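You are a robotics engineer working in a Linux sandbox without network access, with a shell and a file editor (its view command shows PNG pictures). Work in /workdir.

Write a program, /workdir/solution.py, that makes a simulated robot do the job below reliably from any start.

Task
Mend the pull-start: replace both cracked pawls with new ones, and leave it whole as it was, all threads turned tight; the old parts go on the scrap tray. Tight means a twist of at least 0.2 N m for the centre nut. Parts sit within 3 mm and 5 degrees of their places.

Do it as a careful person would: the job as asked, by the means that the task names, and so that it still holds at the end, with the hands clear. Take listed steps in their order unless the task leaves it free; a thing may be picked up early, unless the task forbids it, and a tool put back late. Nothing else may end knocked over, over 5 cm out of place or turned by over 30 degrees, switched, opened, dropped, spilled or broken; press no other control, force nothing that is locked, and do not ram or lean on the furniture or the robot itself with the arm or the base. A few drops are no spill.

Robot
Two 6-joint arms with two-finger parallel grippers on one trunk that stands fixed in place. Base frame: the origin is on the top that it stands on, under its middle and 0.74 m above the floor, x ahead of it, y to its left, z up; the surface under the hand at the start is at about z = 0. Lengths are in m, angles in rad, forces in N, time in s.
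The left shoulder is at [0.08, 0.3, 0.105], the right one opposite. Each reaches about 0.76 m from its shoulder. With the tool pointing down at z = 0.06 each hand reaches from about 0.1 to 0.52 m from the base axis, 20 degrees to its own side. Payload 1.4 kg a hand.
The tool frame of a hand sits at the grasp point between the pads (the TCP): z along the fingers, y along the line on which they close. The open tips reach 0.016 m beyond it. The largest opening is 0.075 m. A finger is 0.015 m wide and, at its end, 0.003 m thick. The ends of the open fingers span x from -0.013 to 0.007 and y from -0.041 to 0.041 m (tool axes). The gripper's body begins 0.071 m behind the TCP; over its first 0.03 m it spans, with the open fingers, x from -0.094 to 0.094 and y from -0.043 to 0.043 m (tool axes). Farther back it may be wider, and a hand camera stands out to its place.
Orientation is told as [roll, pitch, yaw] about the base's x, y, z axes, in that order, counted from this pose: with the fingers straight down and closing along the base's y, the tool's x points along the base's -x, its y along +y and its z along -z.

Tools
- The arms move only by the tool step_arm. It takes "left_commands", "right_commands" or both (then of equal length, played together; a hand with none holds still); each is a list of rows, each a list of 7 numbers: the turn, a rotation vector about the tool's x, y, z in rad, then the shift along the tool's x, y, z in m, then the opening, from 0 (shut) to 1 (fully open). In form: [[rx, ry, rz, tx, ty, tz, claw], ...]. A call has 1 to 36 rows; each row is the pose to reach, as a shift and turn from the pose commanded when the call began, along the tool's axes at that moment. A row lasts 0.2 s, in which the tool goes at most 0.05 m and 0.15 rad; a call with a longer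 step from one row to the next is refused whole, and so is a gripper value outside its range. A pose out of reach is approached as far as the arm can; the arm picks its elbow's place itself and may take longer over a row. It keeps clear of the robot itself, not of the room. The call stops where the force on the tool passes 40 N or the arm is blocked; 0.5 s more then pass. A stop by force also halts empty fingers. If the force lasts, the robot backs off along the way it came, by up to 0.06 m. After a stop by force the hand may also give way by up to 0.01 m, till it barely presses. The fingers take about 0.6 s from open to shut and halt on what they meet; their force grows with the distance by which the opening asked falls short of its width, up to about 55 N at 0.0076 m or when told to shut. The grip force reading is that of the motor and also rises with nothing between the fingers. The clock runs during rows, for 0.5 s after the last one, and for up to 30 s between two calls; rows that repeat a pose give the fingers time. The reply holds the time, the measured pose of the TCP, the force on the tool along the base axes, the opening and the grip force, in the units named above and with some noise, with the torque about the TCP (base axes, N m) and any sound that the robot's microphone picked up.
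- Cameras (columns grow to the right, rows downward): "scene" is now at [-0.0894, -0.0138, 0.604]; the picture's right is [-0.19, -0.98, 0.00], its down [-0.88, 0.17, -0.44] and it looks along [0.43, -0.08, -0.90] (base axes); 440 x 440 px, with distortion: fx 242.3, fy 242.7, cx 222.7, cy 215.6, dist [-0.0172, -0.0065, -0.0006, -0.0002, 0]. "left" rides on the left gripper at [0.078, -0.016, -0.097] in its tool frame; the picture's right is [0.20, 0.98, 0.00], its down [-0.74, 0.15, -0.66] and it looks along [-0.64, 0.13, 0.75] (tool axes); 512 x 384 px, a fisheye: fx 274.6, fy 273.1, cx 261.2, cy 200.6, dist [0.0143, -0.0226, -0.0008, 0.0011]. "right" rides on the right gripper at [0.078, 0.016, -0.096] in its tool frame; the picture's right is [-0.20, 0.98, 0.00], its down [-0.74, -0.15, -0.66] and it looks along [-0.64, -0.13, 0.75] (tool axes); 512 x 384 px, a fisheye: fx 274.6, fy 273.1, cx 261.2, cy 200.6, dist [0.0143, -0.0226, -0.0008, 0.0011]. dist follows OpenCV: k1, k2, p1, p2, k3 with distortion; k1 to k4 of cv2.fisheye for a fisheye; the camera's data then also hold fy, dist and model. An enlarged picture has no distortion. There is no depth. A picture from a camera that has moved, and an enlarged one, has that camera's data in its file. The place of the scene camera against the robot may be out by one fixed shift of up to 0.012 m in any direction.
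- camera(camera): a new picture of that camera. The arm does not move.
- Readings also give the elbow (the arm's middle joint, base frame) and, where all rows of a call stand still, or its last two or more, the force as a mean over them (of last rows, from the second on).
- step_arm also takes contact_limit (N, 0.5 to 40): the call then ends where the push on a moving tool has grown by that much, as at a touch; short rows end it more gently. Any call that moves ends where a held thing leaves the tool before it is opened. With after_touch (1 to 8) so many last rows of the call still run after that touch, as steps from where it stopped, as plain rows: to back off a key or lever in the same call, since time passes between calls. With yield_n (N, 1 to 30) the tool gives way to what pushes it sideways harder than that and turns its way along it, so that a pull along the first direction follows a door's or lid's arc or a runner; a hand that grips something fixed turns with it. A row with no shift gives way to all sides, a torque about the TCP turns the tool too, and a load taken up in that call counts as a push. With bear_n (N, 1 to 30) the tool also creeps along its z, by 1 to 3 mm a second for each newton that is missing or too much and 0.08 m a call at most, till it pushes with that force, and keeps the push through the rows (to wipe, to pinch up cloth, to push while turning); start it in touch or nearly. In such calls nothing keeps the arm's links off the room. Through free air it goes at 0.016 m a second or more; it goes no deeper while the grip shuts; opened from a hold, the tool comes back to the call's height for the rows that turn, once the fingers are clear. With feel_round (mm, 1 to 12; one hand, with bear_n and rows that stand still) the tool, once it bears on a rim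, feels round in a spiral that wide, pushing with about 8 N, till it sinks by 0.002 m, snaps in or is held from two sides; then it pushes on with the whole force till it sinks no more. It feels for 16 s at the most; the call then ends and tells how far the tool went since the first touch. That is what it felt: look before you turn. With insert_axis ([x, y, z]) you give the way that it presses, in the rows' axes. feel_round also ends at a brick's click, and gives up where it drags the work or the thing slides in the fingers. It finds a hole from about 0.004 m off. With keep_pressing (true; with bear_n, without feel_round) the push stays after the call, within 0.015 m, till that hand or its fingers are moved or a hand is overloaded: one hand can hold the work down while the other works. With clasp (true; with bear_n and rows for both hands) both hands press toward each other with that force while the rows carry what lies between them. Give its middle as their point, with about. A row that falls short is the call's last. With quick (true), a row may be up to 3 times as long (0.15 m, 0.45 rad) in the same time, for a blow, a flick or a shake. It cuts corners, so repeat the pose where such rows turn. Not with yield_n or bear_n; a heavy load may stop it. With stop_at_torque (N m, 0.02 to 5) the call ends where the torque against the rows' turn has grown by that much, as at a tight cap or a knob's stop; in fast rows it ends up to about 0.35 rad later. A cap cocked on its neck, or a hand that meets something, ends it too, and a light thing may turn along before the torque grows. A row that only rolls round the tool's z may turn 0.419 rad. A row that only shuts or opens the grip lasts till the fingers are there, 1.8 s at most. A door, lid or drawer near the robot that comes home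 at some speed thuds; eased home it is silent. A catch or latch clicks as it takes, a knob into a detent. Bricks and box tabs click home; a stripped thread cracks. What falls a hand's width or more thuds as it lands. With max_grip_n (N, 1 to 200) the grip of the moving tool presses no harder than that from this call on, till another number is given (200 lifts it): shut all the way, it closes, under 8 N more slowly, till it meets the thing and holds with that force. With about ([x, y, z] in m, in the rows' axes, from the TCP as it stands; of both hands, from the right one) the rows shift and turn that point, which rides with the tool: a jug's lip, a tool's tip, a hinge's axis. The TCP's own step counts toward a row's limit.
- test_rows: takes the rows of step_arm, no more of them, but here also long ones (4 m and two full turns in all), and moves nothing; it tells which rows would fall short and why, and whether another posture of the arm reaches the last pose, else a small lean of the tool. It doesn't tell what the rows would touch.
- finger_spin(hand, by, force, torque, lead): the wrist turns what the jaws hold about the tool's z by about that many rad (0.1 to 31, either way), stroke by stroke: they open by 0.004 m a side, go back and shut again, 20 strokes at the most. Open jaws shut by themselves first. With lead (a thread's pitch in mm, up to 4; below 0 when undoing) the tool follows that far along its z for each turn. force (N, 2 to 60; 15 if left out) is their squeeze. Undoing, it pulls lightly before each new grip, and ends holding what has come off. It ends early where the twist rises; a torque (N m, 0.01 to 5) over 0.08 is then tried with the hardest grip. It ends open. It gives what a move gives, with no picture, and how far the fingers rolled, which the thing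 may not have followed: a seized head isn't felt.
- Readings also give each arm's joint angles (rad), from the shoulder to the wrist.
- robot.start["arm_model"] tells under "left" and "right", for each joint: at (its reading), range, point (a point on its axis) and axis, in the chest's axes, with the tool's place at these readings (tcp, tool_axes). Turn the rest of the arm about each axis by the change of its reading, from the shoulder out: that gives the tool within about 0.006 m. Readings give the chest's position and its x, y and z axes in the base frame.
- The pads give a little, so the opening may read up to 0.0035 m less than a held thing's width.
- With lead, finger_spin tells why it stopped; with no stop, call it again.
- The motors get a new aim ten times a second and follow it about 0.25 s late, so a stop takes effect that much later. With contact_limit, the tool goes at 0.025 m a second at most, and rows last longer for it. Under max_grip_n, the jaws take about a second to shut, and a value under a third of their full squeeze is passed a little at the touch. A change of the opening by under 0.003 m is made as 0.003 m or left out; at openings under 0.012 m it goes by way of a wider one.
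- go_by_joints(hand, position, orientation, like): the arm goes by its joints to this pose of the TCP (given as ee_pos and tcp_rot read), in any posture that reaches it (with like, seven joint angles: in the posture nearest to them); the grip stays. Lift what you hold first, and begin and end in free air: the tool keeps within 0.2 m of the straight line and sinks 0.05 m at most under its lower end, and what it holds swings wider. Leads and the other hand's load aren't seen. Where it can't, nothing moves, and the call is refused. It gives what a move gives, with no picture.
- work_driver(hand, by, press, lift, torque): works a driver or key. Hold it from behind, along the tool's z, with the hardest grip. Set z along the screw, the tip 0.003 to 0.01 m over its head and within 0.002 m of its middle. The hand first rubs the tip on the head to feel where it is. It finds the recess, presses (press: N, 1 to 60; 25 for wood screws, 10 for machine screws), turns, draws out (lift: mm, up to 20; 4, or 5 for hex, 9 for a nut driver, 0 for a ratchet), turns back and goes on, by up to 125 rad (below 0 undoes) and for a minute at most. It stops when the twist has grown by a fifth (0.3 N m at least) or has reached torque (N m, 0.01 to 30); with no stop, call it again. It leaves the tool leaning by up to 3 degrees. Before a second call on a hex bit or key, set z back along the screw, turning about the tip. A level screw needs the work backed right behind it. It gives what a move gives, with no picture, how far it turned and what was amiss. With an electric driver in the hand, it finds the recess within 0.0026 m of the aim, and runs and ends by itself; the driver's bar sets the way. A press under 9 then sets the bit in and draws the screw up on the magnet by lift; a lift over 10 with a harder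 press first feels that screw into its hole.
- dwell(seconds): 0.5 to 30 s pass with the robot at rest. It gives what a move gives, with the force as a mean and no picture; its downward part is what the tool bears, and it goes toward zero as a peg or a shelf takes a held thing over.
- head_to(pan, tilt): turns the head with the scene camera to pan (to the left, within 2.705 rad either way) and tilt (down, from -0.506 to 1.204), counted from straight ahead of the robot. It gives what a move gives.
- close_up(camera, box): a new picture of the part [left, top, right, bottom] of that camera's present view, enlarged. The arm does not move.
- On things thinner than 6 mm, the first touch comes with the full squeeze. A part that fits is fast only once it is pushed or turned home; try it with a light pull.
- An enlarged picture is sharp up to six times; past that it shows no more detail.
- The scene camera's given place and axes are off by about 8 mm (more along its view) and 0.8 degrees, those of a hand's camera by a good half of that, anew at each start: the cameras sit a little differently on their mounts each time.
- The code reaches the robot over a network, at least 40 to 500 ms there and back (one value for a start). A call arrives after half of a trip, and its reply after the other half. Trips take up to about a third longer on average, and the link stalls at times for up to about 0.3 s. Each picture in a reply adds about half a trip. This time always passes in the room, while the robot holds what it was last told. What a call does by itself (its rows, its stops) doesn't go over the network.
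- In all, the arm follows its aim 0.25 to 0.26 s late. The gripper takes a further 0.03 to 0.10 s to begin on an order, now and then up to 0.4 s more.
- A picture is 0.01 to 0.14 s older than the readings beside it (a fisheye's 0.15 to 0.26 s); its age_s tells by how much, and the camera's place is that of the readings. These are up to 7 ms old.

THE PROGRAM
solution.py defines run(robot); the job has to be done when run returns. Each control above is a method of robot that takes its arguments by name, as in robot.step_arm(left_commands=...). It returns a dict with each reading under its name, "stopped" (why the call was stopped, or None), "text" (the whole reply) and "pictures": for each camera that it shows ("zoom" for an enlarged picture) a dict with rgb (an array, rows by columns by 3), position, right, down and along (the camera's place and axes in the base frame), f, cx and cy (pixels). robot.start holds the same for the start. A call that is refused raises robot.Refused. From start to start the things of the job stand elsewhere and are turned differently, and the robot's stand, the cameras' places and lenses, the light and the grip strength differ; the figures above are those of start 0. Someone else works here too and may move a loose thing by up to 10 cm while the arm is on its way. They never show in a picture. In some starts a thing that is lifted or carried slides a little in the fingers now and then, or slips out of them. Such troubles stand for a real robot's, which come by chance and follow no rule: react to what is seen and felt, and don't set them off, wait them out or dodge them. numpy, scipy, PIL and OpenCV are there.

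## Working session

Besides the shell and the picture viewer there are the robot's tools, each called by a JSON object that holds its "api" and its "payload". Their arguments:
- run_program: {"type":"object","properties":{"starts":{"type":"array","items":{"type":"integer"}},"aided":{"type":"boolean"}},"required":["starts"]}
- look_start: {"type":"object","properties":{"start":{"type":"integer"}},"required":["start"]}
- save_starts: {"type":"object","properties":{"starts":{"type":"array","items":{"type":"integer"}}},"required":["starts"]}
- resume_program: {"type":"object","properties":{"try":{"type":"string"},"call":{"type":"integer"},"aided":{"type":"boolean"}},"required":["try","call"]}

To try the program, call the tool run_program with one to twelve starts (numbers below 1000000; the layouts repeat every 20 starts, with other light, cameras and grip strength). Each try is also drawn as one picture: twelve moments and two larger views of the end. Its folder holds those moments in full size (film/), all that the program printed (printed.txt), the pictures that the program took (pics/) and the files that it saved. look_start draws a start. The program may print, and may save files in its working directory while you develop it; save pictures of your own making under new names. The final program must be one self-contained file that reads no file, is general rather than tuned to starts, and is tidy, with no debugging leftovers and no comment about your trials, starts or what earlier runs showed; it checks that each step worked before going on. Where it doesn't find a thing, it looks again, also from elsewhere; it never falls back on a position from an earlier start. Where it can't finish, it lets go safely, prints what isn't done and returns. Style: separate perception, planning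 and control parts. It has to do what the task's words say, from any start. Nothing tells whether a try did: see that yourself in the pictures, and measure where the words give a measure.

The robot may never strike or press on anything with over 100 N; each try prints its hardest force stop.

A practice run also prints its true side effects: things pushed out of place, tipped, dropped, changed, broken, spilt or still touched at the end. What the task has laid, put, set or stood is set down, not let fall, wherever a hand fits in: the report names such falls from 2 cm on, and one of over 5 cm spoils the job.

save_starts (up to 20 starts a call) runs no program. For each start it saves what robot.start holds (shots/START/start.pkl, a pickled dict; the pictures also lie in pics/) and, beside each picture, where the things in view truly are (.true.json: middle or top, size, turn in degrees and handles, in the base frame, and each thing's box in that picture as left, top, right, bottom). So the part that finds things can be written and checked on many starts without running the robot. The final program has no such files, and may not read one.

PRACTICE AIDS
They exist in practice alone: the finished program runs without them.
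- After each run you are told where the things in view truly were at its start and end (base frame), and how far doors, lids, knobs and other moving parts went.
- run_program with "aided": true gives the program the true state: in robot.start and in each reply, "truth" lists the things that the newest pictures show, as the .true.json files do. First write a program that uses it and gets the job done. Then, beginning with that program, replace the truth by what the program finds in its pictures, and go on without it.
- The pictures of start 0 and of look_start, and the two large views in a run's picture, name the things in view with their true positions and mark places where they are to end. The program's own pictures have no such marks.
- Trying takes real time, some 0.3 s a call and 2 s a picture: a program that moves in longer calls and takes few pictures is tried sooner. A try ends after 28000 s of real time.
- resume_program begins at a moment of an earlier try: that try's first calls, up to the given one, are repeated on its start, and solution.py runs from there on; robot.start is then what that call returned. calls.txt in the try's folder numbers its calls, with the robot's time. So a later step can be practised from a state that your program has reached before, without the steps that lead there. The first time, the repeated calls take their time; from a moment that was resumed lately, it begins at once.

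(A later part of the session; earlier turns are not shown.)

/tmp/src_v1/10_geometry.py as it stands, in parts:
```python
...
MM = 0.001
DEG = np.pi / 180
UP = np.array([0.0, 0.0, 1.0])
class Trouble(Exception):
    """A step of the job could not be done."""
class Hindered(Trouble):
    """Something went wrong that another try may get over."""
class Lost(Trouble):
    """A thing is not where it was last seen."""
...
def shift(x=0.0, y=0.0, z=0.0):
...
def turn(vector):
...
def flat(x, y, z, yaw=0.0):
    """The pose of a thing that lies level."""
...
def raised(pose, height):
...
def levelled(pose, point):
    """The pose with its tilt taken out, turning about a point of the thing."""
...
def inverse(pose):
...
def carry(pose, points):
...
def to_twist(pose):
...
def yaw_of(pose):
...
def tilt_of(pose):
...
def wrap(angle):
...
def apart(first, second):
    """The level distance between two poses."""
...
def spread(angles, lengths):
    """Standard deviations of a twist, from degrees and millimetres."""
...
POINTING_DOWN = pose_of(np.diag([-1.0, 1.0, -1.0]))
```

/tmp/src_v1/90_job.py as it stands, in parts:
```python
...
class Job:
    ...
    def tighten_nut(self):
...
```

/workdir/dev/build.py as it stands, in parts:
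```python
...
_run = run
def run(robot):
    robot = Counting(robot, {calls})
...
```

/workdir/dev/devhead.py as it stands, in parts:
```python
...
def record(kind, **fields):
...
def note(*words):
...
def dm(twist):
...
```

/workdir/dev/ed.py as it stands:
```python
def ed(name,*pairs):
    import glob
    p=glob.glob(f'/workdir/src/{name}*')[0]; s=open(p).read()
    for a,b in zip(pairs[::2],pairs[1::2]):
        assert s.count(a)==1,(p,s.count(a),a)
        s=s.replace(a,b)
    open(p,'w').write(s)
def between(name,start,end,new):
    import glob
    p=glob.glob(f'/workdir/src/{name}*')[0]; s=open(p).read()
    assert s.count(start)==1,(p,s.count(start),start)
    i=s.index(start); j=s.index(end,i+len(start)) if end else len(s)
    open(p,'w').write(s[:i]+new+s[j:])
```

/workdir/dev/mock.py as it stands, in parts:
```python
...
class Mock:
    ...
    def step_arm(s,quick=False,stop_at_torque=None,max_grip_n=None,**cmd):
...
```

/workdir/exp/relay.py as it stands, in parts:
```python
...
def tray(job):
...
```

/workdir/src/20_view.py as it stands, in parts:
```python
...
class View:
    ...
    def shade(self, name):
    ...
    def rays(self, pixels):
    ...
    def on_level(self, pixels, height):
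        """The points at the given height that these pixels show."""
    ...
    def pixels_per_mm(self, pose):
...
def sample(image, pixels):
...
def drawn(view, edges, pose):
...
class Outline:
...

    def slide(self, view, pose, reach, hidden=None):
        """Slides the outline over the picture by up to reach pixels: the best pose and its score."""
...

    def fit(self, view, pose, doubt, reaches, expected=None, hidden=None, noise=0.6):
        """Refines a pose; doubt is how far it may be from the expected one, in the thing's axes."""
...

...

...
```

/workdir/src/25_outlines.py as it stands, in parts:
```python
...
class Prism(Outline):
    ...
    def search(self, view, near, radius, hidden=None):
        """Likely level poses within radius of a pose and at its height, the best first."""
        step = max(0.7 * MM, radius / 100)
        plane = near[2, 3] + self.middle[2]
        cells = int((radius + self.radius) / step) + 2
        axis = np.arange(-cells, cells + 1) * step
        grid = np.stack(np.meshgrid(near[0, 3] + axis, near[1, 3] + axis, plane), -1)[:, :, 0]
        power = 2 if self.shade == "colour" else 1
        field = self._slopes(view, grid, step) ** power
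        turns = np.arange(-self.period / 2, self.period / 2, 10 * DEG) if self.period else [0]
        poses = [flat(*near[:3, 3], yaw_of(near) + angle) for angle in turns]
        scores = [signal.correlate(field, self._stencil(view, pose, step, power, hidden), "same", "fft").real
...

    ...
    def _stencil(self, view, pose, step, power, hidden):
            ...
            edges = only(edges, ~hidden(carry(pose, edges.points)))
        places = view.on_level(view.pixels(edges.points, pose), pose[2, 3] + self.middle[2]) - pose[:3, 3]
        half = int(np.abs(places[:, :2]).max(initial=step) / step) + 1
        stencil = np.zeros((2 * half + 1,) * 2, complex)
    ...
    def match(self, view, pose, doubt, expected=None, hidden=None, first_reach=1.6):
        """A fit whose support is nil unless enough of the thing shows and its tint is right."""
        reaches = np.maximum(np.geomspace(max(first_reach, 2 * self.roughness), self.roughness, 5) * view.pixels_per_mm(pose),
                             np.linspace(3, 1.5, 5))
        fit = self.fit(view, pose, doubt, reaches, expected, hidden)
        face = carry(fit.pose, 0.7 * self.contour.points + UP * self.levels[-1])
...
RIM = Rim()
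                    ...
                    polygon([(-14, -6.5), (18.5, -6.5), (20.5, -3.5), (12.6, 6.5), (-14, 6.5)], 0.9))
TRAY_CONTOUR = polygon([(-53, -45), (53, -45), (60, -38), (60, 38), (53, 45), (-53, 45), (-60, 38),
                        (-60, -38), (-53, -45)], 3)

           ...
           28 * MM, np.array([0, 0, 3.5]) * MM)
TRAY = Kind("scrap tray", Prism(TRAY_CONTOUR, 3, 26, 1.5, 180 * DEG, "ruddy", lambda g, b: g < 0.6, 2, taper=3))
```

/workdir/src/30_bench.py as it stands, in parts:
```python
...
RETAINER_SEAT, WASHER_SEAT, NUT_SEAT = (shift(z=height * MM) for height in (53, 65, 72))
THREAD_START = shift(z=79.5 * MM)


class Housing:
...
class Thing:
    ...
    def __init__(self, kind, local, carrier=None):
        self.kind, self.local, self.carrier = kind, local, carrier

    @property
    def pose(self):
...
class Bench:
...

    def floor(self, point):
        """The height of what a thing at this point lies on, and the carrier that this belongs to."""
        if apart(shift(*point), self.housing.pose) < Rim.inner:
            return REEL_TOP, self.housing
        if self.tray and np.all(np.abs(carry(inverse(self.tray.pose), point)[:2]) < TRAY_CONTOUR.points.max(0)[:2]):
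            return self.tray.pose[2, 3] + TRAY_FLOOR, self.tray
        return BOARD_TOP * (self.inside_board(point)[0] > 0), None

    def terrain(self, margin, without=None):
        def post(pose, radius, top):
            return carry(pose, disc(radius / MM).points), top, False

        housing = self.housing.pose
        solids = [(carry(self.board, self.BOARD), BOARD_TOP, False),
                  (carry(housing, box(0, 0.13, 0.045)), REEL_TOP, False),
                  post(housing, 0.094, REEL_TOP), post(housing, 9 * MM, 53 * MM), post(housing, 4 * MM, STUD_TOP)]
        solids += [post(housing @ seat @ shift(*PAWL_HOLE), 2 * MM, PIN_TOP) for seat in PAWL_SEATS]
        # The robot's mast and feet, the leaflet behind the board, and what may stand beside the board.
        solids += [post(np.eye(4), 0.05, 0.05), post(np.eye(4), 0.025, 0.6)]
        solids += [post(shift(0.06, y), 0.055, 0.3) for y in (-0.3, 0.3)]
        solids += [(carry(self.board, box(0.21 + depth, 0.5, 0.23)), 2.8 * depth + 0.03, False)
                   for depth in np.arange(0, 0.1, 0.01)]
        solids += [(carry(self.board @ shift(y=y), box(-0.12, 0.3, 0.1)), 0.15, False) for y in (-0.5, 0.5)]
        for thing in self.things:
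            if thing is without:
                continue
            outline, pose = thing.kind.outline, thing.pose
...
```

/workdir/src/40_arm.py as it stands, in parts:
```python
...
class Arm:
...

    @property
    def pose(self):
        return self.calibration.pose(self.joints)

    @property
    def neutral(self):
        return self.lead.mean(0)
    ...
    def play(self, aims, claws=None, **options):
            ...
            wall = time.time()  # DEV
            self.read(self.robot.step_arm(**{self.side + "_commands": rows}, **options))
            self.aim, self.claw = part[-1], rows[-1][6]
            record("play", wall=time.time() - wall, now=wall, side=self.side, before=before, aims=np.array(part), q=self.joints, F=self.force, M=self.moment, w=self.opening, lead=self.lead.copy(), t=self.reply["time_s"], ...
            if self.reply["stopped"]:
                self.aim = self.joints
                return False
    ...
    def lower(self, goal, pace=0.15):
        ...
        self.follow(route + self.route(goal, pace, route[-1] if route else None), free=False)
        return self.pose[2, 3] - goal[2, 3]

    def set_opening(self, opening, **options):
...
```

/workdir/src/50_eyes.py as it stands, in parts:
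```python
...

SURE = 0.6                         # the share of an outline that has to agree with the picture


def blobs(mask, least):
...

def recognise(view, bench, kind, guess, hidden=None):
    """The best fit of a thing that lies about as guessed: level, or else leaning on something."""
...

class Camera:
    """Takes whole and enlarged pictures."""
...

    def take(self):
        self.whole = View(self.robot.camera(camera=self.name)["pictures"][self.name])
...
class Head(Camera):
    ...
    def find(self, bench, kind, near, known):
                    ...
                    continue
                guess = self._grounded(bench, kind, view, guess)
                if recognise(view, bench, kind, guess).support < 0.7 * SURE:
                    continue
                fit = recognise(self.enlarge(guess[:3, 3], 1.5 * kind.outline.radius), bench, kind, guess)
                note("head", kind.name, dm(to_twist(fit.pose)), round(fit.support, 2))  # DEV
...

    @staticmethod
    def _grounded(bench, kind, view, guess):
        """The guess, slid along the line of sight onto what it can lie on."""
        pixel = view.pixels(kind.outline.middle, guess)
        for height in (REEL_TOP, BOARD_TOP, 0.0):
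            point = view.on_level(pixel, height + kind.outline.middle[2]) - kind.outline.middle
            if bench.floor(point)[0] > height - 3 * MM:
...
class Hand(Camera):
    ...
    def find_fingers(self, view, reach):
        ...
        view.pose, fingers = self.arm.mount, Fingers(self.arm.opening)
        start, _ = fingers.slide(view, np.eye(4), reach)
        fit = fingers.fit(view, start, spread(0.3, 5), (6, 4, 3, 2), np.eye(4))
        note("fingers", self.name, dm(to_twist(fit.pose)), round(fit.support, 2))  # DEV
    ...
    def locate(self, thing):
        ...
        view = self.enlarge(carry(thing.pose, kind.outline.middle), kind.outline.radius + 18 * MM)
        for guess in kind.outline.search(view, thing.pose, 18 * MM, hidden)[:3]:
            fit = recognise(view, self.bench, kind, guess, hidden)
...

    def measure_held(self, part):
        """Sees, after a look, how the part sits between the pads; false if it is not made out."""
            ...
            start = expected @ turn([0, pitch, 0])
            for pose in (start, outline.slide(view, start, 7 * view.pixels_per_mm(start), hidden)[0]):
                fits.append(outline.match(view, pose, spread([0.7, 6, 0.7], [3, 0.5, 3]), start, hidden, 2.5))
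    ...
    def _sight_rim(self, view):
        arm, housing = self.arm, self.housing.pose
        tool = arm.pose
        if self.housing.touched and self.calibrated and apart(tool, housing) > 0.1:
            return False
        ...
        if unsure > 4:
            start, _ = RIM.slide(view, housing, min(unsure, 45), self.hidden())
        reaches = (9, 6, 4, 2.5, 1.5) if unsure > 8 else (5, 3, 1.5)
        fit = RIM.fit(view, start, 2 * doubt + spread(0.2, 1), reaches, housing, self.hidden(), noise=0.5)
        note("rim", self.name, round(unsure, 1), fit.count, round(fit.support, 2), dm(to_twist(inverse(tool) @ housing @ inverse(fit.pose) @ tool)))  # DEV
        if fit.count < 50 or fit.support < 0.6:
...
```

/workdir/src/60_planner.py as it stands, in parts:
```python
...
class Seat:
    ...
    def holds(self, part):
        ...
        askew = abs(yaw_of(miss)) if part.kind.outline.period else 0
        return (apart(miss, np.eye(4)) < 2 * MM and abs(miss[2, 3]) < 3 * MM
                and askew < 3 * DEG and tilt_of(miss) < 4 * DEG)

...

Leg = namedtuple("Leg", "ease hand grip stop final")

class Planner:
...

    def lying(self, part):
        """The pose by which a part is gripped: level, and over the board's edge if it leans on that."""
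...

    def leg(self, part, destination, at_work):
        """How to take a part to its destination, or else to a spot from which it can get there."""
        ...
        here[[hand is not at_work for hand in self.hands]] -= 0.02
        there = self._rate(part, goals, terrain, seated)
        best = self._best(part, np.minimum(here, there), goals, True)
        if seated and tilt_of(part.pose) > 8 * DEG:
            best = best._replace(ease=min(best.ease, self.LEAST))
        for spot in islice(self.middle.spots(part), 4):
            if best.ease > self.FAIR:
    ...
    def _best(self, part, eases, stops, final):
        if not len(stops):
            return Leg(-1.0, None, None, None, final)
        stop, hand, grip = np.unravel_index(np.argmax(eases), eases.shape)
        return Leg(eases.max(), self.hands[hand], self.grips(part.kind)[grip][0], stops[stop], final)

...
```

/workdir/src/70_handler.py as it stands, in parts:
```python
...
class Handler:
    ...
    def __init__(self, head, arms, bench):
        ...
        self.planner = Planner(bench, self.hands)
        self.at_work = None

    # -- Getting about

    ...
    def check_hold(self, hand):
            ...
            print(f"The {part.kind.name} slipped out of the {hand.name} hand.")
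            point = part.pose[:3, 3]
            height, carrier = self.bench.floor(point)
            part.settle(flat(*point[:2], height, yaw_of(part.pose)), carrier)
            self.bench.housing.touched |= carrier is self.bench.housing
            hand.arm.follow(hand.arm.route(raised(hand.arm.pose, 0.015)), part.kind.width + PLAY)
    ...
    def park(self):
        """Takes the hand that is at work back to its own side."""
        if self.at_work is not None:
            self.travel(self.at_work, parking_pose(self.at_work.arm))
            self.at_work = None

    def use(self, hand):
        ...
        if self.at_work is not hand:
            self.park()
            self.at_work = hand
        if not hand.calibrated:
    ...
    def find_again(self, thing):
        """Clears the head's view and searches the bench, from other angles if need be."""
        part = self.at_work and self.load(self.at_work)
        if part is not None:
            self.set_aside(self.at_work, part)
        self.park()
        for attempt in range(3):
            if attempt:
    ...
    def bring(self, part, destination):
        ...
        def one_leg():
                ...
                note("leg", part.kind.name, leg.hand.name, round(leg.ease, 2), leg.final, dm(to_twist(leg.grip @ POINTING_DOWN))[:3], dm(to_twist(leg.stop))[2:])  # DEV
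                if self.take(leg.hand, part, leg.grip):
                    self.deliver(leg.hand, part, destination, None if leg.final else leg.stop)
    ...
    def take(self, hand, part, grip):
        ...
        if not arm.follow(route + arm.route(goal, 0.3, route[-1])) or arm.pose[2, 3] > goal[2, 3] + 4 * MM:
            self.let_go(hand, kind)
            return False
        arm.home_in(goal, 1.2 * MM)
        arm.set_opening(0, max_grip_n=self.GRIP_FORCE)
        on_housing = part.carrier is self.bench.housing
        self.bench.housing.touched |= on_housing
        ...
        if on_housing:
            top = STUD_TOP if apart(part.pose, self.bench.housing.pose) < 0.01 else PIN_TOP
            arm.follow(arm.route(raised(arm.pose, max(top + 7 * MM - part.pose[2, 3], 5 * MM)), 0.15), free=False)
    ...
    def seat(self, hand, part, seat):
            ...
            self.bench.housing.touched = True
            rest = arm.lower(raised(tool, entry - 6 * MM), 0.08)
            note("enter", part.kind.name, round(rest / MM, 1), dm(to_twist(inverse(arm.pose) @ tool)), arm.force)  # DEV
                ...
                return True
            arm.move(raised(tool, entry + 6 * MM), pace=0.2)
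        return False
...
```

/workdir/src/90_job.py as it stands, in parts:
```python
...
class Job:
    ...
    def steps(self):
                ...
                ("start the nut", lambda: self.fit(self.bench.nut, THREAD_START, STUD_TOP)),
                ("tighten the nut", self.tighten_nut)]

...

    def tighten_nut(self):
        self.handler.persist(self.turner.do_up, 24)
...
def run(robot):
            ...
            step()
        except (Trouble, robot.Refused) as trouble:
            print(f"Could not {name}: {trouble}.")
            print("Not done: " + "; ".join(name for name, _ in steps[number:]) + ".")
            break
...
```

```bash
cd /workdir; cp -r src /tmp/src_009; cat > /tmp/e.py <<'E'
exec(open('/workdir/dev/ed.py').read())
# ---- view
between('20','    def slide(self','    def fit(self','''    def _scores(self, view, image, edges, pose, moves, step):
        """How well the edges lie on those of a blurred picture, after each of these moves in pixels."""
        if len(edges.points) < 12:
            return np.zeros(len(moves))
        pixels, normals = drawn(view, edges, pose)
        places, span = pixels[:, None] + moves[None], step * normals[:, None]
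        strength = signed(sample(image, places + span) - sample(image, places - span), edges.sense)
        return np.mean(strength / (np.abs(strength) + 4 * self.faintest), axis=0)

    def slide(self, view, pose, reach, hidden=None):
        """Slides the outline over the picture, by up to reach pixels, to where it fits best."""
        edges = self.visible(view, pose, hidden)
        if len(edges.points) < 12:
            return pose
        step = max(1.0, reach / 14)
        steps = np.arange(-reach, reach + 0.1, step)
        moves = np.stack(np.meshgrid(steps, steps), -1).reshape(-1, 2)
        image = cv2.GaussianBlur(view.shade(self.shade), (0, 0), step)
        best = moves[np.argmax(self._scores(view, image, edges, pose, moves, step))]
        middle = view.pixels(edges.points, pose).mean(0)
        before, after = view.rays(np.array([middle, middle + best]))
        distance = np.linalg.norm(carry(pose, edges.points).mean(0) - view.pose[:3, 3])
        return shift(*(distance * (after - before))) @ pose

    def spin(self, view, pose, reach, hidden=None):
        """Turns the outline about its axis, by up to reach, to where it fits best."""
        image = cv2.GaussianBlur(view.shade(self.shade), (0, 0), 2)
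        poses = [pose @ turn(UP * angle) for angle in np.arange(-reach, reach, 2 * DEG)]
        return max(poses, key=lambda trial: self._scores(view, image, self.visible(view, trial, hidden), trial,
                                                         np.zeros((1, 2)), 2).item())

''')
# ---- outlines
ed('25','''        """Likely level poses within radius of a pose and at its height, the best first."""
        step = max(0.7 * MM, radius / 100)
        plane = near[2, 3] + self.middle[2]
        cells = int((radius + self.radius) / step) + 2
        axis = np.arange(-cells, cells + 1) * step
        grid = np.stack(np.meshgrid(near[0, 3] + axis, near[1, 3] + axis, plane), -1)[:, :, 0]
''','''        """Likely poses within radius of a pose, at its height and tilt, the best first."""
        step = max(0.7 * MM, radius / 100)
        cells = int((radius + self.radius) / step) + 2
        axis = np.arange(-cells, cells + 1) * step
        x, y, z = carry(near, self.middle)
        grid = np.stack(np.meshgrid(x + axis, y + axis, z), -1)[:, :, 0]
''','poses = [flat(*near[:3, 3], yaw_of(near) + angle) for angle in turns]','poses = [near @ turn(UP * angle) for angle in turns]',
'''        places = view.on_level(view.pixels(edges.points, pose), pose[2, 3] + self.middle[2]) - pose[:3, 3]
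''','''        middle = carry(pose, self.middle)
        places = view.on_level(view.pixels(edges.points, pose), middle[2]) - middle
''','''        reaches = np.maximum(np.geomspace(max(first_reach, 2 * self.roughness), self.roughness, 5) * view.pixels_per_mm(pose),
                             np.linspace(3, 1.5, 5))
''','''        reaches = np.geomspace(max(first_reach, 2 * self.roughness), self.roughness, 5)
        reaches = np.maximum(reaches * view.pixels_per_mm(pose), np.linspace(3, 1.5, 5))
''','''polygon([(-53, -45), (53, -45), (60, -38), (60, 38), (53, 45), (-53, 45), (-60, 38),
                        (-60, -38), (-53, -45)], 3)''','''polygon([(-54.5, -45.5), (54.5, -45.5), (60.5, -39.5), (60.5, 39.5), (54.5, 45.5),
                        (-54.5, 45.5), (-60.5, 39.5), (-60.5, -39.5), (-54.5, -45.5)], 3)''',
'Prism(TRAY_CONTOUR, 3, 26, 1.5','Prism(TRAY_CONTOUR, 3, 25.5, 1.5')
# ---- bench
ed('30','''THREAD_START = shift(z=79.5 * MM)
''','''THREAD_START = shift(z=79.5 * MM)
LOOSE_ON_STUD = {RETAINER.name: RETAINER_SEAT, WASHER.name: WASHER_SEAT, NUT.name: THREAD_START}
''','''        self.kind, self.local, self.carrier = kind, local, carrier
''','''        self.kind, self.local, self.carrier = kind, local, carrier
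        self.missed = []               # the grips that were tried on it in vain
''')
between('30','    def floor(self','    def terrain(self','''    def floor(self, point):
        """The height of what a thing at this point lies on, and the carrier that this belongs to."""
        if apart(shift(*point), self.housing.pose) < Rim.outer + 6 * MM:
            return REEL_TOP, self.housing
        if self.tray and np.all(np.abs(carry(inverse(self.tray.pose), point)[:2]) < TRAY_CONTOUR.points.max(0)[:2]):
            return self.tray.pose[2, 3] + TRAY_FLOOR, self.tray
        return BOARD_TOP * (self.inside_board(point)[0] > -3 * MM), None

    def on_stud(self, point):
        return apart(shift(*point), self.housing.pose) < 7 * MM

    def resting(self, kind, point, yaw):
        """How a thing lies that was let go over this point: on the stud, level, or across the board's edge."""
        if kind.name in LOOSE_ON_STUD and self.on_stud(point):
            return self.housing.pose @ LOOSE_ON_STUD[kind.name]
        depth, outward = self.inside_board(point)
        height = BOARD_TOP * (depth > -3 * MM) if kind is TRAY else self.floor(point)[0]
        level = flat(*point[:2], height, yaw)
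        overhang = (carry(level, kind.outline.contour.points) - point) @ outward - depth
        if height > 0 or overhang.min() > -MM:
            return level
        edge = np.r_[point[:2], BOARD_TOP] + depth * outward
        tilt = np.arcsin(min(BOARD_TOP / overhang.max(), 0.7))
        return shift(*edge) @ turn(np.cross(UP, outward) * tilt) @ shift(*-edge) @ raised(level, BOARD_TOP)

''')
# ---- arm
ed('40','''            self.read(self.robot.step_arm(**{self.side + "_commands": rows}, **options))
''','''            try:
                self.read(self.robot.step_arm(**{self.side + "_commands": rows}, **options))
            except self.robot.Refused as refusal:
                raise Hindered(f"a move of the {self.side} arm was refused") from refusal
''','''    @property
    def foot(self):''','''    @property
    def squeezes(self):
        return self.claw * FULL_OPENING < self.opening - 1.5 * MM

    @property
    def foot(self):''')
# ---- eyes
between('50','def recognise(','class Camera:','''def grounded(view, bench, kind, guess):
    """The guess, slid along the line of sight till it rests on something."""
    middle = kind.outline.middle
    pixel, point = view.pixels(middle, guess), carry(guess, middle)
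    if kind.name in LOOSE_ON_STUD:
        higher = view.on_level(pixel, LOOSE_ON_STUD[kind.name][2, 3] + middle[2])
        if bench.on_stud(higher):
            return flat(*(higher - middle))
    for _ in range(4):
        pose = bench.resting(kind, point, yaw_of(guess))
        centre = carry(pose, middle)
        point = point + (view.on_level(pixel, centre[2]) - centre) * [1, 1, 0]
    return pose


def recognise(view, kind, guess, hidden=None):
    """The best fit of a thing that lies about as guessed, or else leans on something."""
    outline = kind.outline
    tilt = 3 if tilt_of(guess) > LEANING else 0.2
    spin = 10 if outline.period else 0.1
    height = 0.3 if view.pose[2, 3] > 0.4 else 3       # from afar a thing's size says little about its height
    best = outline.match(view, guess, spread([tilt, tilt, spin], [5, 5, height]), hidden=hidden)
    if best.support > SURE or kind is TRAY:
        return best
    fits = [outline.match(view, guess @ turn(np.array([np.cos(way), np.sin(way), 0]) * 20 * DEG),
                          spread([10, 10, spin], [5, 5, 3]), hidden=hidden, first_reach=2.5) for way in TURN[::30]]
    leaning = max(fits, key=lambda fit: fit.support)
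    return leaning if leaning.support > best.support + 0.15 else best


''')
between('50','    @staticmethod\n    def _grounded','    @staticmethod\n    def _fit_rim','')
ed('50','''SURE = 0.6                         # the share of an outline that has to agree with the picture
''','''SURE = 0.6                         # the share of an outline that has to agree with the picture
LEANING = 8 * DEG                  # a thing that is tilted less is taken to lie level
''','guess = self._grounded(bench, kind, view, guess)','guess = grounded(view, bench, kind, guess)',
'recognise(view, bench, kind, guess).support','recognise(view, kind, guess).support',
'1.5 * kind.outline.radius), bench, kind, guess)','1.5 * kind.outline.radius), kind, guess)',
'start, _ = fingers.slide(view, np.eye(4), reach)\n        fit = fingers.fit(view, start, spread','fit = fingers.fit(view, fingers.slide(view, np.eye(4), reach), spread',
'7 * view.pixels_per_mm(start), hidden)[0]):','7 * view.pixels_per_mm(start), hidden)):',
'''            start, _ = RIM.slide(view, housing, min(unsure, 45), self.hidden())
        reaches = (9, 6, 4, 2.5, 1.5) if unsure > 8 else (5, 3, 1.5)
        fit = RIM.fit(view, start, 2 * doubt + spread(0.2, 1), reaches, housing, self.hidden(), noise=0.5)
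''','''            start = RIM.slide(view, housing, min(unsure, 45), hidden)
        reaches, doubt = (9, 6, 4, 2.5, 1.5) if unsure > 8 else (5, 3, 1.5), 2 * doubt + spread(0.2, 1)
        fit = RIM.fit(view, start, doubt, reaches, housing, hidden, noise=0.5)
        if self.housing.touched:
            turned = RIM.fit(view, RIM.spin(view, fit.pose, 58 * DEG, hidden), doubt, (5, 3, 1.5), None, hidden, 0.5)
            note("   spin", fit.count, turned.count, round(yaw_of(inverse(fit.pose) @ turned.pose) / DEG, 1))  # DEV
            fit = turned if turned.count > fit.count + 7 else fit
''','''        arm, housing = self.arm, self.housing.pose
        tool = arm.pose
''','''        arm, housing = self.arm, self.housing.pose
        tool, hidden = arm.pose, self.hidden()
''')
between('50','        for guess in kind.outline.search(view, thing.pose, 18 * MM, hidden)[:3]:','    def measure_held','''        best = Fit(None, None, 0.0, 0)
        for guess in kind.outline.search(view, thing.pose, 18 * MM, hidden)[:3]:
            if thing.carrier is None:
                guess = grounded(view, self.bench, kind, guess)
            fit = recognise(view, kind, guess, hidden)
            note("locate", kind.name, dm(to_twist(inverse(thing.pose) @ fit.pose)), round(fit.support, 2))  # DEV
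            record("fit", what="locate", name=kind.name, guess=thing.pose, pose=fit.pose, support=fit.support, housing=self.housing.pose)  # DEV
            best = max(best, fit, key=lambda fit: fit.support)
            if best.support > 0.8:
                break
        if best.support < SURE:
            raise Lost(thing)
        carrier = None if kind is TRAY else self.bench.floor(best.pose[:3, 3])[1]
        thing.settle(best.pose if carrier or kind is TRAY else self._sight_floor(best.pose), carrier)

''')
# ---- planner
ed('60','''        return (apart(miss, np.eye(4)) < 2 * MM and abs(miss[2, 3]) < 3 * MM
''','''        return (apart(miss, np.eye(4)) < 4 * MM and abs(miss[2, 3]) < 3.5 * MM
''','Leg = namedtuple("Leg", "ease hand grip stop final")','Leg = namedtuple("Leg", "ease choice hand grip stop final")',
'''        if seated and tilt_of(part.pose) > 8 * DEG:
            best = best._replace(ease=min(best.ease, self.LEAST))
''','','''        there = self._rate(part, goals''','''        for choice in part.missed:
            here[choice] *= 0.5
        there = self._rate(part, goals''','Leg(-1.0, None, None, None, final)','Leg(-1.0, None, None, None, None, final)',
'Leg(eases.max(), self.hands[hand]','Leg(eases.max(), (hand, grip), self.hands[hand]')
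between('60','    def lying(self','    def leg(self','''    @staticmethod
    def lying(part):
        """The pose by which a part is gripped."""
        return part.pose if tilt_of(part.pose) > LEANING else levelled(part.pose, part.kind.grip)

''')
# ---- handler
ed('70','''        self.at_work = None

    # -- Getting about''','''        self.at_work = None            # the hand that is over the bench
        self.helper = None             # the hand that holds the housing for it

    # -- Getting about''','''            point = part.pose[:3, 3]
            height, carrier = self.bench.floor(point)
            part.settle(flat(*point[:2], height, yaw_of(part.pose)), carrier)
''','''            point = part.pose[:3, 3]
            carrier = self.bench.floor(point)[1]
            part.settle(self.bench.resting(part.kind, point, yaw_of(part.pose)), carrier)
''','''        """Takes the hand that is at work back to its own side."""
        if self.at_work is not None:
            self.travel(self.at_work, parking_pose(self.at_work.arm))
            self.at_work = None
''','''        """Sets down or lets go of what the hands hold, and takes them back to their own sides."""
        while self.at_work is not None:
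            hand = self.at_work
            if self.load(hand) is not None:
                self.set_aside(hand, self.load(hand))
            elif hand.arm.squeezes:
                hand.arm.set_opening(hand.arm.opening + PLAY)
            self.travel(hand, parking_pose(hand.arm))
            self.at_work, self.helper = self.helper, None
''','''        part = self.at_work and self.load(self.at_work)
        if part is not None:
            self.set_aside(self.at_work, part)
        self.park()
''','''        self.park()
''','if self.take(leg.hand, part, leg.grip):','if self.take(part, leg):')
between('70','    def take(self','        on_housing = part.carrier','''    def take(self, part, leg):
        """Picks a part up; false if it lies otherwise than was planned for, or is missed."""
        hand, arm, kind = leg.hand, leg.hand.arm, part.kind
        self.use(hand)
        planned = self.planner.lying(part)
        self.travel(hand, planned @ shift(z=HOVER) @ leg.grip, kind.width + PLAY)
        hand.locate(part)
        pose = self.planner.lying(part)
        if np.abs(to_twist(inverse(planned) @ pose) / spread(8, 8)).max() > 1:
            return False
        goal = pose @ leg.grip
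        route = arm.route(pose @ shift(z=0.6 * HOVER) @ leg.grip, 0.5)
        if not arm.follow(route + arm.route(goal, 0.3, route[-1])) or arm.pose[2, 3] > goal[2, 3] + 4 * MM:
            return self.miss(part, leg)
        arm.home_in(goal, 1.2 * MM)
        arm.set_opening(0, max_grip_n=self.GRIP_FORCE)
''')
ed('70','''            self.let_go(hand, kind)
            return False
        self.hold(hand, part)
''','''            return self.miss(part, leg)
        self.hold(hand, part)
''','top = STUD_TOP if apart(part.pose, self.bench.housing.pose) < 0.01 else PIN_TOP','top = STUD_TOP if self.bench.on_stud(part.pose[:3, 3]) else PIN_TOP',
'''    @staticmethod
    def hold(hand, part):''','''    def miss(self, part, leg):
        """Gives up a grip that has not taken the part, so that another is tried next."""
        part.missed.append(leg.choice)
        self.let_go(leg.hand, part.kind)
        return False

    @staticmethod
    def hold(hand, part):''')
between('70','            rest = arm.lower(raised(tool, entry - 6 * MM), 0.08)','            arm.move(raised(tool, entry + 6 * MM), pace=0.2)','''            stages = [entry - 9 * MM, -2.5 * MM] if entry > 9 * MM else [-2.5 * MM]
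            went_on = all(arm.lower(raised(tool, height), 0.1) < 5.5 * MM for height in stages)
            note("seated", part.kind.name, went_on, dm(to_twist(inverse(arm.pose) @ tool)), arm.force)  # DEV
            self.check_hold(hand)
            if went_on:
                self.release(hand, part, seat.pose, seat.carrier)
                return True
''')
ed('40','''        return self.pose[2, 3] - goal[2, 3]
''','''        note("   lower", round((self.pose[2, 3] - goal[2, 3]) / MM, 1), self.force)  # DEV
        return self.pose[2, 3] - goal[2, 3]
''')
E
python3 /tmp/e.py
cat > src/80_nut.py <<'E'


# ---------------------------------------------------------------------------------------------
# Control: turning the centre nut
# ---------------------------------------------------------------------------------------------

class NutTurner:
    """Turns the nut on its stud in strokes of the wrist, following the thread and the housing.

    Angles count counterclockwise from above, which is the way that undoes the nut.
    """
    SWING = 115 * DEG              # the wrist's roll to either side
    SHORT_SWING = 20 * DEG         # the same beside the hand that holds the housing
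    FAST, SLOW = 0.38, 0.05        # rad a row
    SHUT, OPEN = NUT.width - 5 * MM, NUT.width + 15 * MM
    TIGHT = 0.42                   # N m; the wrist's own friction makes up to 0.12 of this reading

    def __init__(self, handler):
        self.handler, self.bench = handler, handler.bench
        self.nut, self.housing = self.bench.nut, self.bench.housing
        self.hand = None

    @property
    def height(self):
        return self.nut.pose[2, 3]

    @property
    def nut_on_stud(self):
        return self.nut.carrier is self.housing and self.bench.on_stud(self.nut.pose[:3, 3])

    def tool(self, roll, height):
        """The tool's pose on the nut, when the nut's foot is at this height."""
        housing = self.housing.pose
        return flat(*housing[:2, 3], height + NUT.grip[2] + TIP, self.hand.arm.bearing(housing) + roll) @ POINTING_DOWN

    def sweep(self, start, end, height, rise, step):
        """Aims for a roll about the stud that begins and ends gently."""
        arm, rows = self.hand.arm, int(abs(end - start) / step) + 2
        shares = np.r_[(np.arange(rows - 1) + 0.5) / (rows - 1), 1]
        route = [arm.solve(self.tool(start + share * (end - start), height + share * rise)) for share in shares]
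        if any(joints is None for joints in route):
            raise Trouble("the nut is out of reach")
        return arm.led(route)[0]

    def ready(self, roll):
        """Brings the open fingers of the nearer hand round the nut at this roll."""
        handler = self.handler
        if handler.helper is None:
            self.hand = min(handler.hands, key=lambda hand: apart(hand.arm.foot, self.housing.pose))
            handler.use(self.hand)
        arm = self.hand.arm
        if np.linalg.norm((arm.pose - self.tool(roll, self.height))[:3, 3]) > 9 * MM:
            handler.travel(self.hand, raised(self.tool(roll, self.height), 0.02), self.OPEN)
            self.measure()
            arm.move(self.tool(roll, self.height), pace=0.3)
        else:
            aims = [arm.joints + arm.neutral] * 2 + self.sweep(arm.roll(arm.pose), roll, self.height, 0, self.FAST)
            arm.play(aims + aims[-1:], [self.OPEN / FULL_OPENING] * (len(aims) + 1), quick=True)
        self.measure()
        arm.home_in(self.tool(roll, self.height), 1.5 * MM)

    def measure(self):
        """Sees where the housing has crept to, and how high the nut is on the stud."""
        if not self.hand.look():
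            raise Lost(self.housing)
        view = self.hand.enlarge(carry(self.nut.pose, NUT.outline.middle), 0.025)
        for height in np.r_[self.height, np.linspace(NUT_SEAT[2, 3], STUD_TOP, 5)]:
            fit = NUT.outline.match(view, raised(self.housing.pose, height), spread(0.3, [0.3, 0.3, 3]),
                                    hidden=self.hand.hidden(), first_reach=2.5)
            note("   nut at", dm(to_twist(inverse(self.housing.pose) @ fit.pose))[[0, 1, 3, 4, 5]], round(self.height / MM, 2), round(fit.support, 2), "housing", dm(to_twist(inverse(self.bench.board) @ self.housing.pose))[2:5])  # DEV
            record("fit", what="nut", name="nut", guess=self.nut.pose, pose=fit.pose, support=fit.support, housing=self.housing.pose)  # DEV
            if fit.support > SURE:
                miss = fit.pose[2, 3] - self.height
                self.nut.local = shift(z=self.height + miss * (0.5 if abs(miss) < 0.5 * MM else 1))
                return
        raise Lost(self.nut)

    def grip(self, opening):
        self.housing.touched = True
        self.hand.arm.set_opening(opening, max_grip_n=200)
        if self.hand.arm.opening < NUT.width - 3.5 * MM:
            raise Lost(self.nut)

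    def roll(self, start, end, step, press=0.0, rest=1):
        """Turns the gripped nut from one roll of the wrist to another, along its thread."""
        arm, rise = self.hand.arm, PITCH * (end - start) / (2 * np.pi)
        aims = self.sweep(start, end, self.height - press, rise, step)
        done = arm.play(aims + aims[-1:] * rest, quick=True)
        note("roll", round(start / DEG), round(end / DEG), done, "at", round(arm.roll(arm.pose) / DEG), "F", arm.force, "M", arm.moment, round(arm.opening / MM, 1), arm.reply["stopped"])  # DEV
        if not done:
            raise Hindered("a turn of the nut was stopped")
        self.nut.local = shift(z=max(self.height + rise, NUT_SEAT[2, 3] - 0.5 * MM))

    # -- Undoing

    def undo(self):
        """One stroke outward; true when the nut has come off."""
        if not self.nut_on_stud:
            return True
        self.ready(-self.SWING)
        self.grip(self.SHUT)
        self.roll(-self.SWING, self.SWING, self.FAST)
        if self.height < THREAD_START[2, 3] - 2 * PITCH or not self.comes_off():
            return False
        arm = self.hand.arm
        self.nut.settle(levelled(arm.pose @ shift(z=TIP) @ POINTING_DOWN, np.zeros(3)) @ shift(*-NUT.grip), arm)
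        arm.set_opening(0, max_grip_n=Handler.GRIP_FORCE)
        arm.follow(arm.route(raised(arm.pose, STUD_TOP + 7 * MM - self.height), 0.15), free=False)
        self.handler.check_hold(self.hand)
        self.hand.look()
        return True

    def comes_off(self):
        """Pulls lightly at the gripped nut and tells whether it follows."""
        arm = self.hand.arm
        arm.play([arm.joints + arm.neutral])
        before = arm.pose
        arm.play(arm.led([arm.solve(raised(before, 4 * MM))])[0] * 2)
        note("   pull", round((arm.pose[2, 3] - before[2, 3]) / MM, 1), arm.force)  # DEV
        return arm.pose[2, 3] - before[2, 3] > 1.5 * MM

    # -- Doing up

    def run_down(self):
        """One stroke inward; true when the nut is so near its seat that it might drag the housing round."""
        self.ready(self.SWING)
        angle = min(2 * self.SWING, 2 * np.pi * (self.height - NUT_SEAT[2, 3]) / PITCH)
        if angle < 40 * DEG:
            return True
        starting = self.height > THREAD_START[2, 3] - PITCH
        self.grip(self.SHUT)
        self.roll(self.SWING, self.SWING - angle, self.FAST * (0.5 if starting else 1), 3 * MM * starting)
        return False

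    def tighten(self):
        """Twists the nut home against the other hand's hold; true when it is tight on a housing set straight."""
        middle, twists = self.hold_housing(), [0.0]
        for _ in range(10):
            roll = middle + self.SHORT_SWING
            self.ready(roll)
            self.grip(0)
            while roll > middle - self.SHORT_SWING + DEG and not self.is_tight(twists):
                end = max(roll - (4 if twists[-1] > 0.2 else 10) * DEG, middle - self.SHORT_SWING)
                self.roll(roll, end, self.SLOW, rest=5)
                roll, twists = end, twists + [self.hand.arm.moment[2]]
            if self.is_tight(twists):
                self.hand.arm.play([self.hand.arm.joints + self.hand.arm.neutral] * 2)
                self.handler.park()
                return not self.straighten_housing()
        return False

    def is_tight(self, twists):
        """Whether the twist has passed its mark, or stays well over what is asked while the hold gives."""
        return twists[-1] > self.TIGHT or min(twists[-4:]) > 0.8 * self.TIGHT

    def hold_housing(self):
        """Has the other hand hold the housing by a lug; returns the roll at which the hands keep clear."""
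        handler = self.handler
        handler.park()
        handler.survey_housing()
        self.hand, helper = sorted(handler.hands, key=lambda hand: apart(hand.arm.foot, self.housing.pose))
        arm = helper.arm
        handler.use(helper)
        lug = max(LUGS, key=lambda lug: arm.margin(self.housing.pose @ lug @ LUG_GRIP))
        handler.travel(helper, raised(self.housing.pose @ lug @ LUG_GRIP, 0.07), LUG_WIDTH + 14 * MM)
        helper.look()
        arm.move(raised(self.housing.pose @ lug @ LUG_GRIP, 0.03), pace=0.4)
        if not helper.look():
            raise Lost(self.housing)
        tool = self.housing.pose @ lug @ LUG_GRIP
        self.housing.touched = True
        if arm.lower(tool) > 5 * MM:
            raise Hindered("the fingers do not get round the housing's lug")
        arm.home_in(tool, MM)
        arm.set_opening(0, max_grip_n=40)
        note("lug", round(arm.opening / MM, 1), round(arm.margin(tool), 2), arm.force)  # DEV
        if abs(arm.opening - LUG_WIDTH) > 4 * MM:
            raise Hindered("the housing's lug was missed")
        handler.at_work, handler.helper = self.hand, helper
        across = yaw_of(self.housing.pose @ lug) + np.pi / 2 - self.hand.arm.bearing(self.housing.pose)
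        return wrap(2 * across) / 2

    def straighten_housing(self):
        """Turns the housing back by its tight nut if it has crept far round; true if it had."""
        self.handler.survey_housing()
        askew = np.clip(yaw_of(inverse(self.bench.board) @ self.housing.pose), -50 * DEG, 50 * DEG)
        note("askew", round(askew / DEG, 1))  # DEV
        if abs(askew) < 20 * DEG:
            return False
        self.ready(askew / 2)
        self.grip(0)
        self.roll(askew / 2, -askew / 2, self.SLOW)
        return True
E
cat > /tmp/e.py <<'E'
exec(open('/workdir/dev/ed.py').read())
ed('30','''LOOSE_ON_STUD = {RETAINER.name: RETAINER_SEAT, WASHER.name: WASHER_SEAT, NUT.name: THREAD_START}
''','''LOOSE_ON_STUD = {RETAINER.name: RETAINER_SEAT, WASHER.name: WASHER_SEAT, NUT.name: THREAD_START}
# The two plain lugs, and the pose of a hand that holds one of them and leans outward.
LUGS = [turn(UP * angle * DEG) for angle in (120, 240)]
LUG_GRIP = flat(83.3 * MM, 0, 20.6 * MM, np.pi) @ POINTING_DOWN @ turn([0, -40 * DEG, 0]) @ shift(z=-TIP)
LUG_WIDTH = 20 * MM
''')
ed('90','''                ("tighten the nut", self.tighten_nut)]''','''                ("run the nut down", self.run_nut_down),
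                ("tighten the nut", lambda: self.handler.persist(self.turner.tighten, 5))]''')
between('90','    def tighten_nut(self):','def run(robot):','''    def run_nut_down(self):
        def stroke():
            if not self.turner.nut_on_stud:
                self.fit(self.bench.nut, THREAD_START, STUD_TOP)
            return self.turner.run_down()
        self.handler.persist(stroke, 20)

    def clear_hands(self):
        def park():
            self.handler.park()
            return True
        if self.handler is not None:
            self.handler.persist(park, 3)


''')
ed('90','''        except (Trouble, robot.Refused) as trouble:
            print(f"Could not {name}: {trouble}.")
''','''        except Exception as trouble:
            import traceback; note(traceback.format_exc())  # DEV
            print(f"Could not {name}: {trouble}.")
''','''    except (Trouble, robot.Refused) as trouble:
        print(f"Could not take''','''    except Exception as trouble:
        print(f"Could not take''')
E
python3 /tmp/e.py; python3 dev/build.py; cat dev/mock.py; grep -h "^S -1 {}" runs/011_start[23]/notes.txt | cut -c1-130 | head -24
```

```text
2081 lines
"""Kinematic stand-in: no pictures, no contact.  Checks planning, row limits and control flow."""
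exec(open('/workdir/dev/env.py').read())
import json
class Refused(Exception): pass
class Mock:
    Refused=Refused
    def __init__(s,n):
        s.start=pickle.load(open(f'/workdir/shots/{n}/start.pkl','rb')); s.T=json.load(open(glob.glob(f'/workdir/shots/{n}/pics/*scene*.true.json')[0]))
        s.T=s.T if isinstance(s.T,list) else s.T['things']
        s.arms={k:Arm(Fake(s.start),k) for k in ('left','right')}; s.q={k:a.joints.copy() for k,a in s.arms.items()}; s.w={k:0.075 for k in s.q}; s.t=0; s.low=9; s.job=None; s.strokes=0; s.worst=(9,None)
    def step_arm(s,quick=False,stop_at_torque=None,max_grip_n=None,**cmd):
        (key,rows),=cmd.items(); side=key.split('_')[0]; L=s.arms[side].linkage; p0=L.pose(s.q[side]); prev=p0; stopped=None
        assert 1<=len(rows)<=36
        b=s.job.bench
        for r in rows:
            p=p0@from_twist(np.array(r[:6])); d=to_twist(inverse(prev)@p); k=3 if quick else 1
            if np.linalg.norm(d[:3])>0.15*k or np.linalg.norm(d[3:])>0.05*k or not 0<=r[6]<=1: raise Refused(f'row {dm(d)}')
            q=L.solve(p,s.q[side]); assert q is not None and L.margin(q)>-1e-3,(q,); s.q[side]=q; prev=p; s.t+=0.2
        s.t+=0.8; w=rows[-1][6]*0.075
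        tool=s.job.arms[side=='right'].calibration.pose(s.q[side]); M=0
        if b:
            tip=carry(tool,(0,0,TIP))
            for th in b.things:
                if th.kind.width and np.linalg.norm(carry(th.pose,th.kind.grip)-tip)<0.005 or th.carrier is s.job.arms[side=='right']: w=max(w,th.kind.width-0.001)
            if stop_at_torque and b.nut.pose[2,3]<0.0729: stopped='torque'; s.q[side][5]*=0.3; s.tight=True
            if getattr(s,'tight',0): M=0.5
        s.w[side]=w; out=dict(time_s=s.t,stopped=stopped,text='')
        for k in s.q:
            p=s.arms[k].linkage.pose(s.q[k]); out[k+'_ee_pos']=p[:3,3]; out[k+'_tcp_rot']=Rotation.from_matrix((p@POINTING_DOWN)[:3,:3]).as_euler('xyz')
            out[k+'_joint angles']=np.insert(s.q[k],2,0); out[k+'_grip_width']=s.w[k]; out[k+'_ft_force']=np.zeros(3); out[k+'_moment']=np.array([0,0,M])
        return out
def truth(s,name): return [flat(t['centre'][0],t['centre'][1],t['foot_top_z'][0] if not t['tilt'] else 0.006,t['yaw']*DEG)@turn([0,-t['tilt']*DEG,0]) for t in s.T if name in t['name']]
Head.find_housing=lambda s: flat(*truth(M,'centre nut')[0][:2,3],0)
Head.find=lambda s,bench,kind,near,known: iter(truth(M,'tray' if kind is TRAY else 'white'))
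Hand.look=lambda s: True
Hand.find_fingers=lambda *a: True
Hand.take=Hand.enlarge=lambda *a: None
def _loc(s,t): t.settle(t.pose,None if t.kind is TRAY else s.bench.floor(t.pose[:3,3])[1])
Hand.locate=_loc
Hand.measure_held=lambda s,p: True
NutTurner.measure=lambda s: None
NutTurner.comes_off=lambda s: s.nut.pose[2,3]>0.0795
_init=Job.__init__
def init(s,r): _init(s,r); M.job=s
Job.__init__=init
_ai=Arm.__init__
def ai(s,*a): _ai(s,*a); s.lead*=0.05
Arm.__init__=ai
dump=lambda r:None
for n in map(int,sys.argv[1:]):
    M=Mock(n); LOG.clear(); t=time.process_time(); R=Counting(M); run(R)
    print(n,'sim',round(M.t),'calls',R.calls,'cpu',round(time.process_time()-t),' '.join(''.join(w[0] for w in e['text'].split()[1:2])+e['text'].split('[')[0].split()[-3][0].upper()+e['text'].split('[')[0].split()[-2]+('' if 'True' in e['text'] else '~') for e in LOG if e['kind']=='note' and e['text'].startswith('leg')))
    if len(sys.argv)==2: print('\n'.join(e['text'] for e in LOG if e['kind']=='note' and not e['text'].startswith(('   home','stroke'))))
S -1 {} roll 17.2 F [-1.4  0.9  0.4] M [0.06 0.06 0.29] RF [-0.5  0.3  0.3] 25.6 (-99.0, -120.0, [0.271, 0.149, 0.079]) None
S -1 {} roll 13.1 F [-0.7  1.3 -0.6] M [0.07 0.12 0.41] RF [-0.6  0.5 -0.6] 25.6 (-100.0, -124.0, [0.271, 0.149, 0.079]) None
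S -1 {} roll 8.4 F [-0.5  1.1  0. ] M [0.12 0.06 0.45] RF [-0.6  0.3  0.7] 26.0 (-101.0, -127.0, [0.273, 0.148, 0.079]) None
S -1 {} roll 3.7 F [-0.8 -0.1  0.2] M [0.09 0.03 0.55] RF [-1.   0.3  0.1] 26.0 (-103.0, -131.0, [0.273, 0.148, 0.079]) None
S -1 {} roll -0.7 F [-1.   0.2  0.2] M [0.06 0.13 0.57] RF [-2.   0.4  0.1] 26.0 (-105.0, -135.0, [0.275, 0.147, 0.079]) None
S -1 {} roll -5.8 F [ 1.9 -3.1  0.3] M [ 0.22 -0.01  0.57] RF [-1.6  1.8 -0.1] 26.0 (-108.0, -140.0, [0.276, 0.145, 0.079]) None
S -1 {} roll -14.1 F [ 1.6 -0.1 -1. ] M [-0.1   0.16  0.1 ] RF [-0.4 -0.5 -0.2] 26.0 (-116.0, -148.0, [0.28, 0.144, 0.079]) stoppe
S -1 {} roll 15.0 F [-1.6  2.6  1. ] M [ 0.   -0.11  0.13] RF [-0.4  0.7  0.3] 26.4 (-120.0, -153.0, [0.28, 0.146, 0.079]) None
S -1 {} roll 10.3 F [-1.1  2.7  0.3] M [-0.06 -0.03  0.14] RF [-0.1  0.   0.4] 26.4 (-125.0, -158.0, [0.28, 0.146, 0.079]) None
S -1 {} roll 5.5 F [-1.9  1.3 -0.5] M [ 0.06 -0.04  0.08] RF [0.8 0.8 1.1] 26.4 (-130.0, -163.0, [0.28, 0.145, 0.079]) None
S -1 {} roll 0.4 F [-0.5  1.8  0.2] M [-0.04  0.03  0.08] RF [ 0.3  1.  -0.4] 26.4 (-135.0, -168.0, [0.28, 0.145, 0.079]) None
S -1 {} roll -4.6 F [-0.5  0.4 -0.1] M [ 0.13 -0.13  0.13] RF [-0.3  0.2 -0.7] 26.4 (-141.0, -173.0, [0.281, 0.145, 0.079]) None
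S -1 {} roll -9.5 F [ 2.2 -0.3  1.3] M [0.   0.13 0.12] RF [0.1 1.1 0. ] 26.4 (-145.0, -178.0, [0.28, 0.145, 0.079]) None
S -1 {} roll -14.7 F [ 3.3 -0.6 -0.8] M [0.06 0.   0.14] RF [-0.2  1.3  0.2] 26.4 (-151.0, 177.0, [0.28, 0.146, 0.079]) None
S -1 {} roll -19.4 F [2.  0.9 0.7] M [0.02 0.09 0.16] RF [-0.1  0.3 -0.5] 26.4 (-155.0, 172.0, [0.28, 0.145, 0.079]) None
S -1 {} roll 16.2 F [-2.   1.5  0.9] M [0.1  0.09 0.18] RF [ 0.8  0.3 -0.6] 25.5 (-99.0, -122.0, [0.322, 0.048, 0.079]) None
S -1 {} roll 13.1 F [-0.6  0.6 -0.4] M [0.15 0.16 0.42] RF [0.  0.5 0.7] 25.5 (-100.0, -123.0, [0.322, 0.048, 0.079]) None
S -1 {} roll 8.5 F [-4.4  3.6 -0.5] M [0.01 0.06 0.58] RF [-0.7 -0.2  0.6] 25.5 (-102.0, -128.0, [0.324, 0.047, 0.079]) None
S -1 {} roll 3.6 F [-1.2  2.  -0.5] M [0.1  0.22 0.53] RF [-1.   1.5  0.8] 25.5 (-104.0, -132.0, [0.325, 0.045, 0.079]) None
S -1 {} roll -1.4 F [-1.4  0.9  0.4] M [0.13 0.14 0.59] RF [-0.5  0.8  0.2] 25.5 (-107.0, -136.0, [0.327, 0.044, 0.079]) None
S -1 {} roll -9.4 F [0.6 0.6 0.7] M [-0.12  0.1   0.11] RF [-0.7 -0.9  0.3] 25.5 (-114.0, -144.0, [0.331, 0.044, 0.079]) stopped i
S -1 {} roll 15.6 F [-2.   3.1 -0.5] M [-0.15  0.12  0.14] RF [0.3 0.2 0.2] 26.2 (-119.0, -149.0, [0.332, 0.043, 0.079]) None
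S -1 {} roll 10.8 F [-2.   1.9  0.2] M [-0.04  0.02  0.15] RF [ 0.2 -0.3  1.1] 26.2 (-124.0, -154.0, [0.331, 0.043, 0.079]) None
S -1 {} roll 5.9 F [-1.   1.9 -0.3] M [-0.06  0.07  0.15] RF [-1.3  0.3 -1.4] 26.2 (-129.0, -159.0, [0.331, 0.043, 0.079]) None
```

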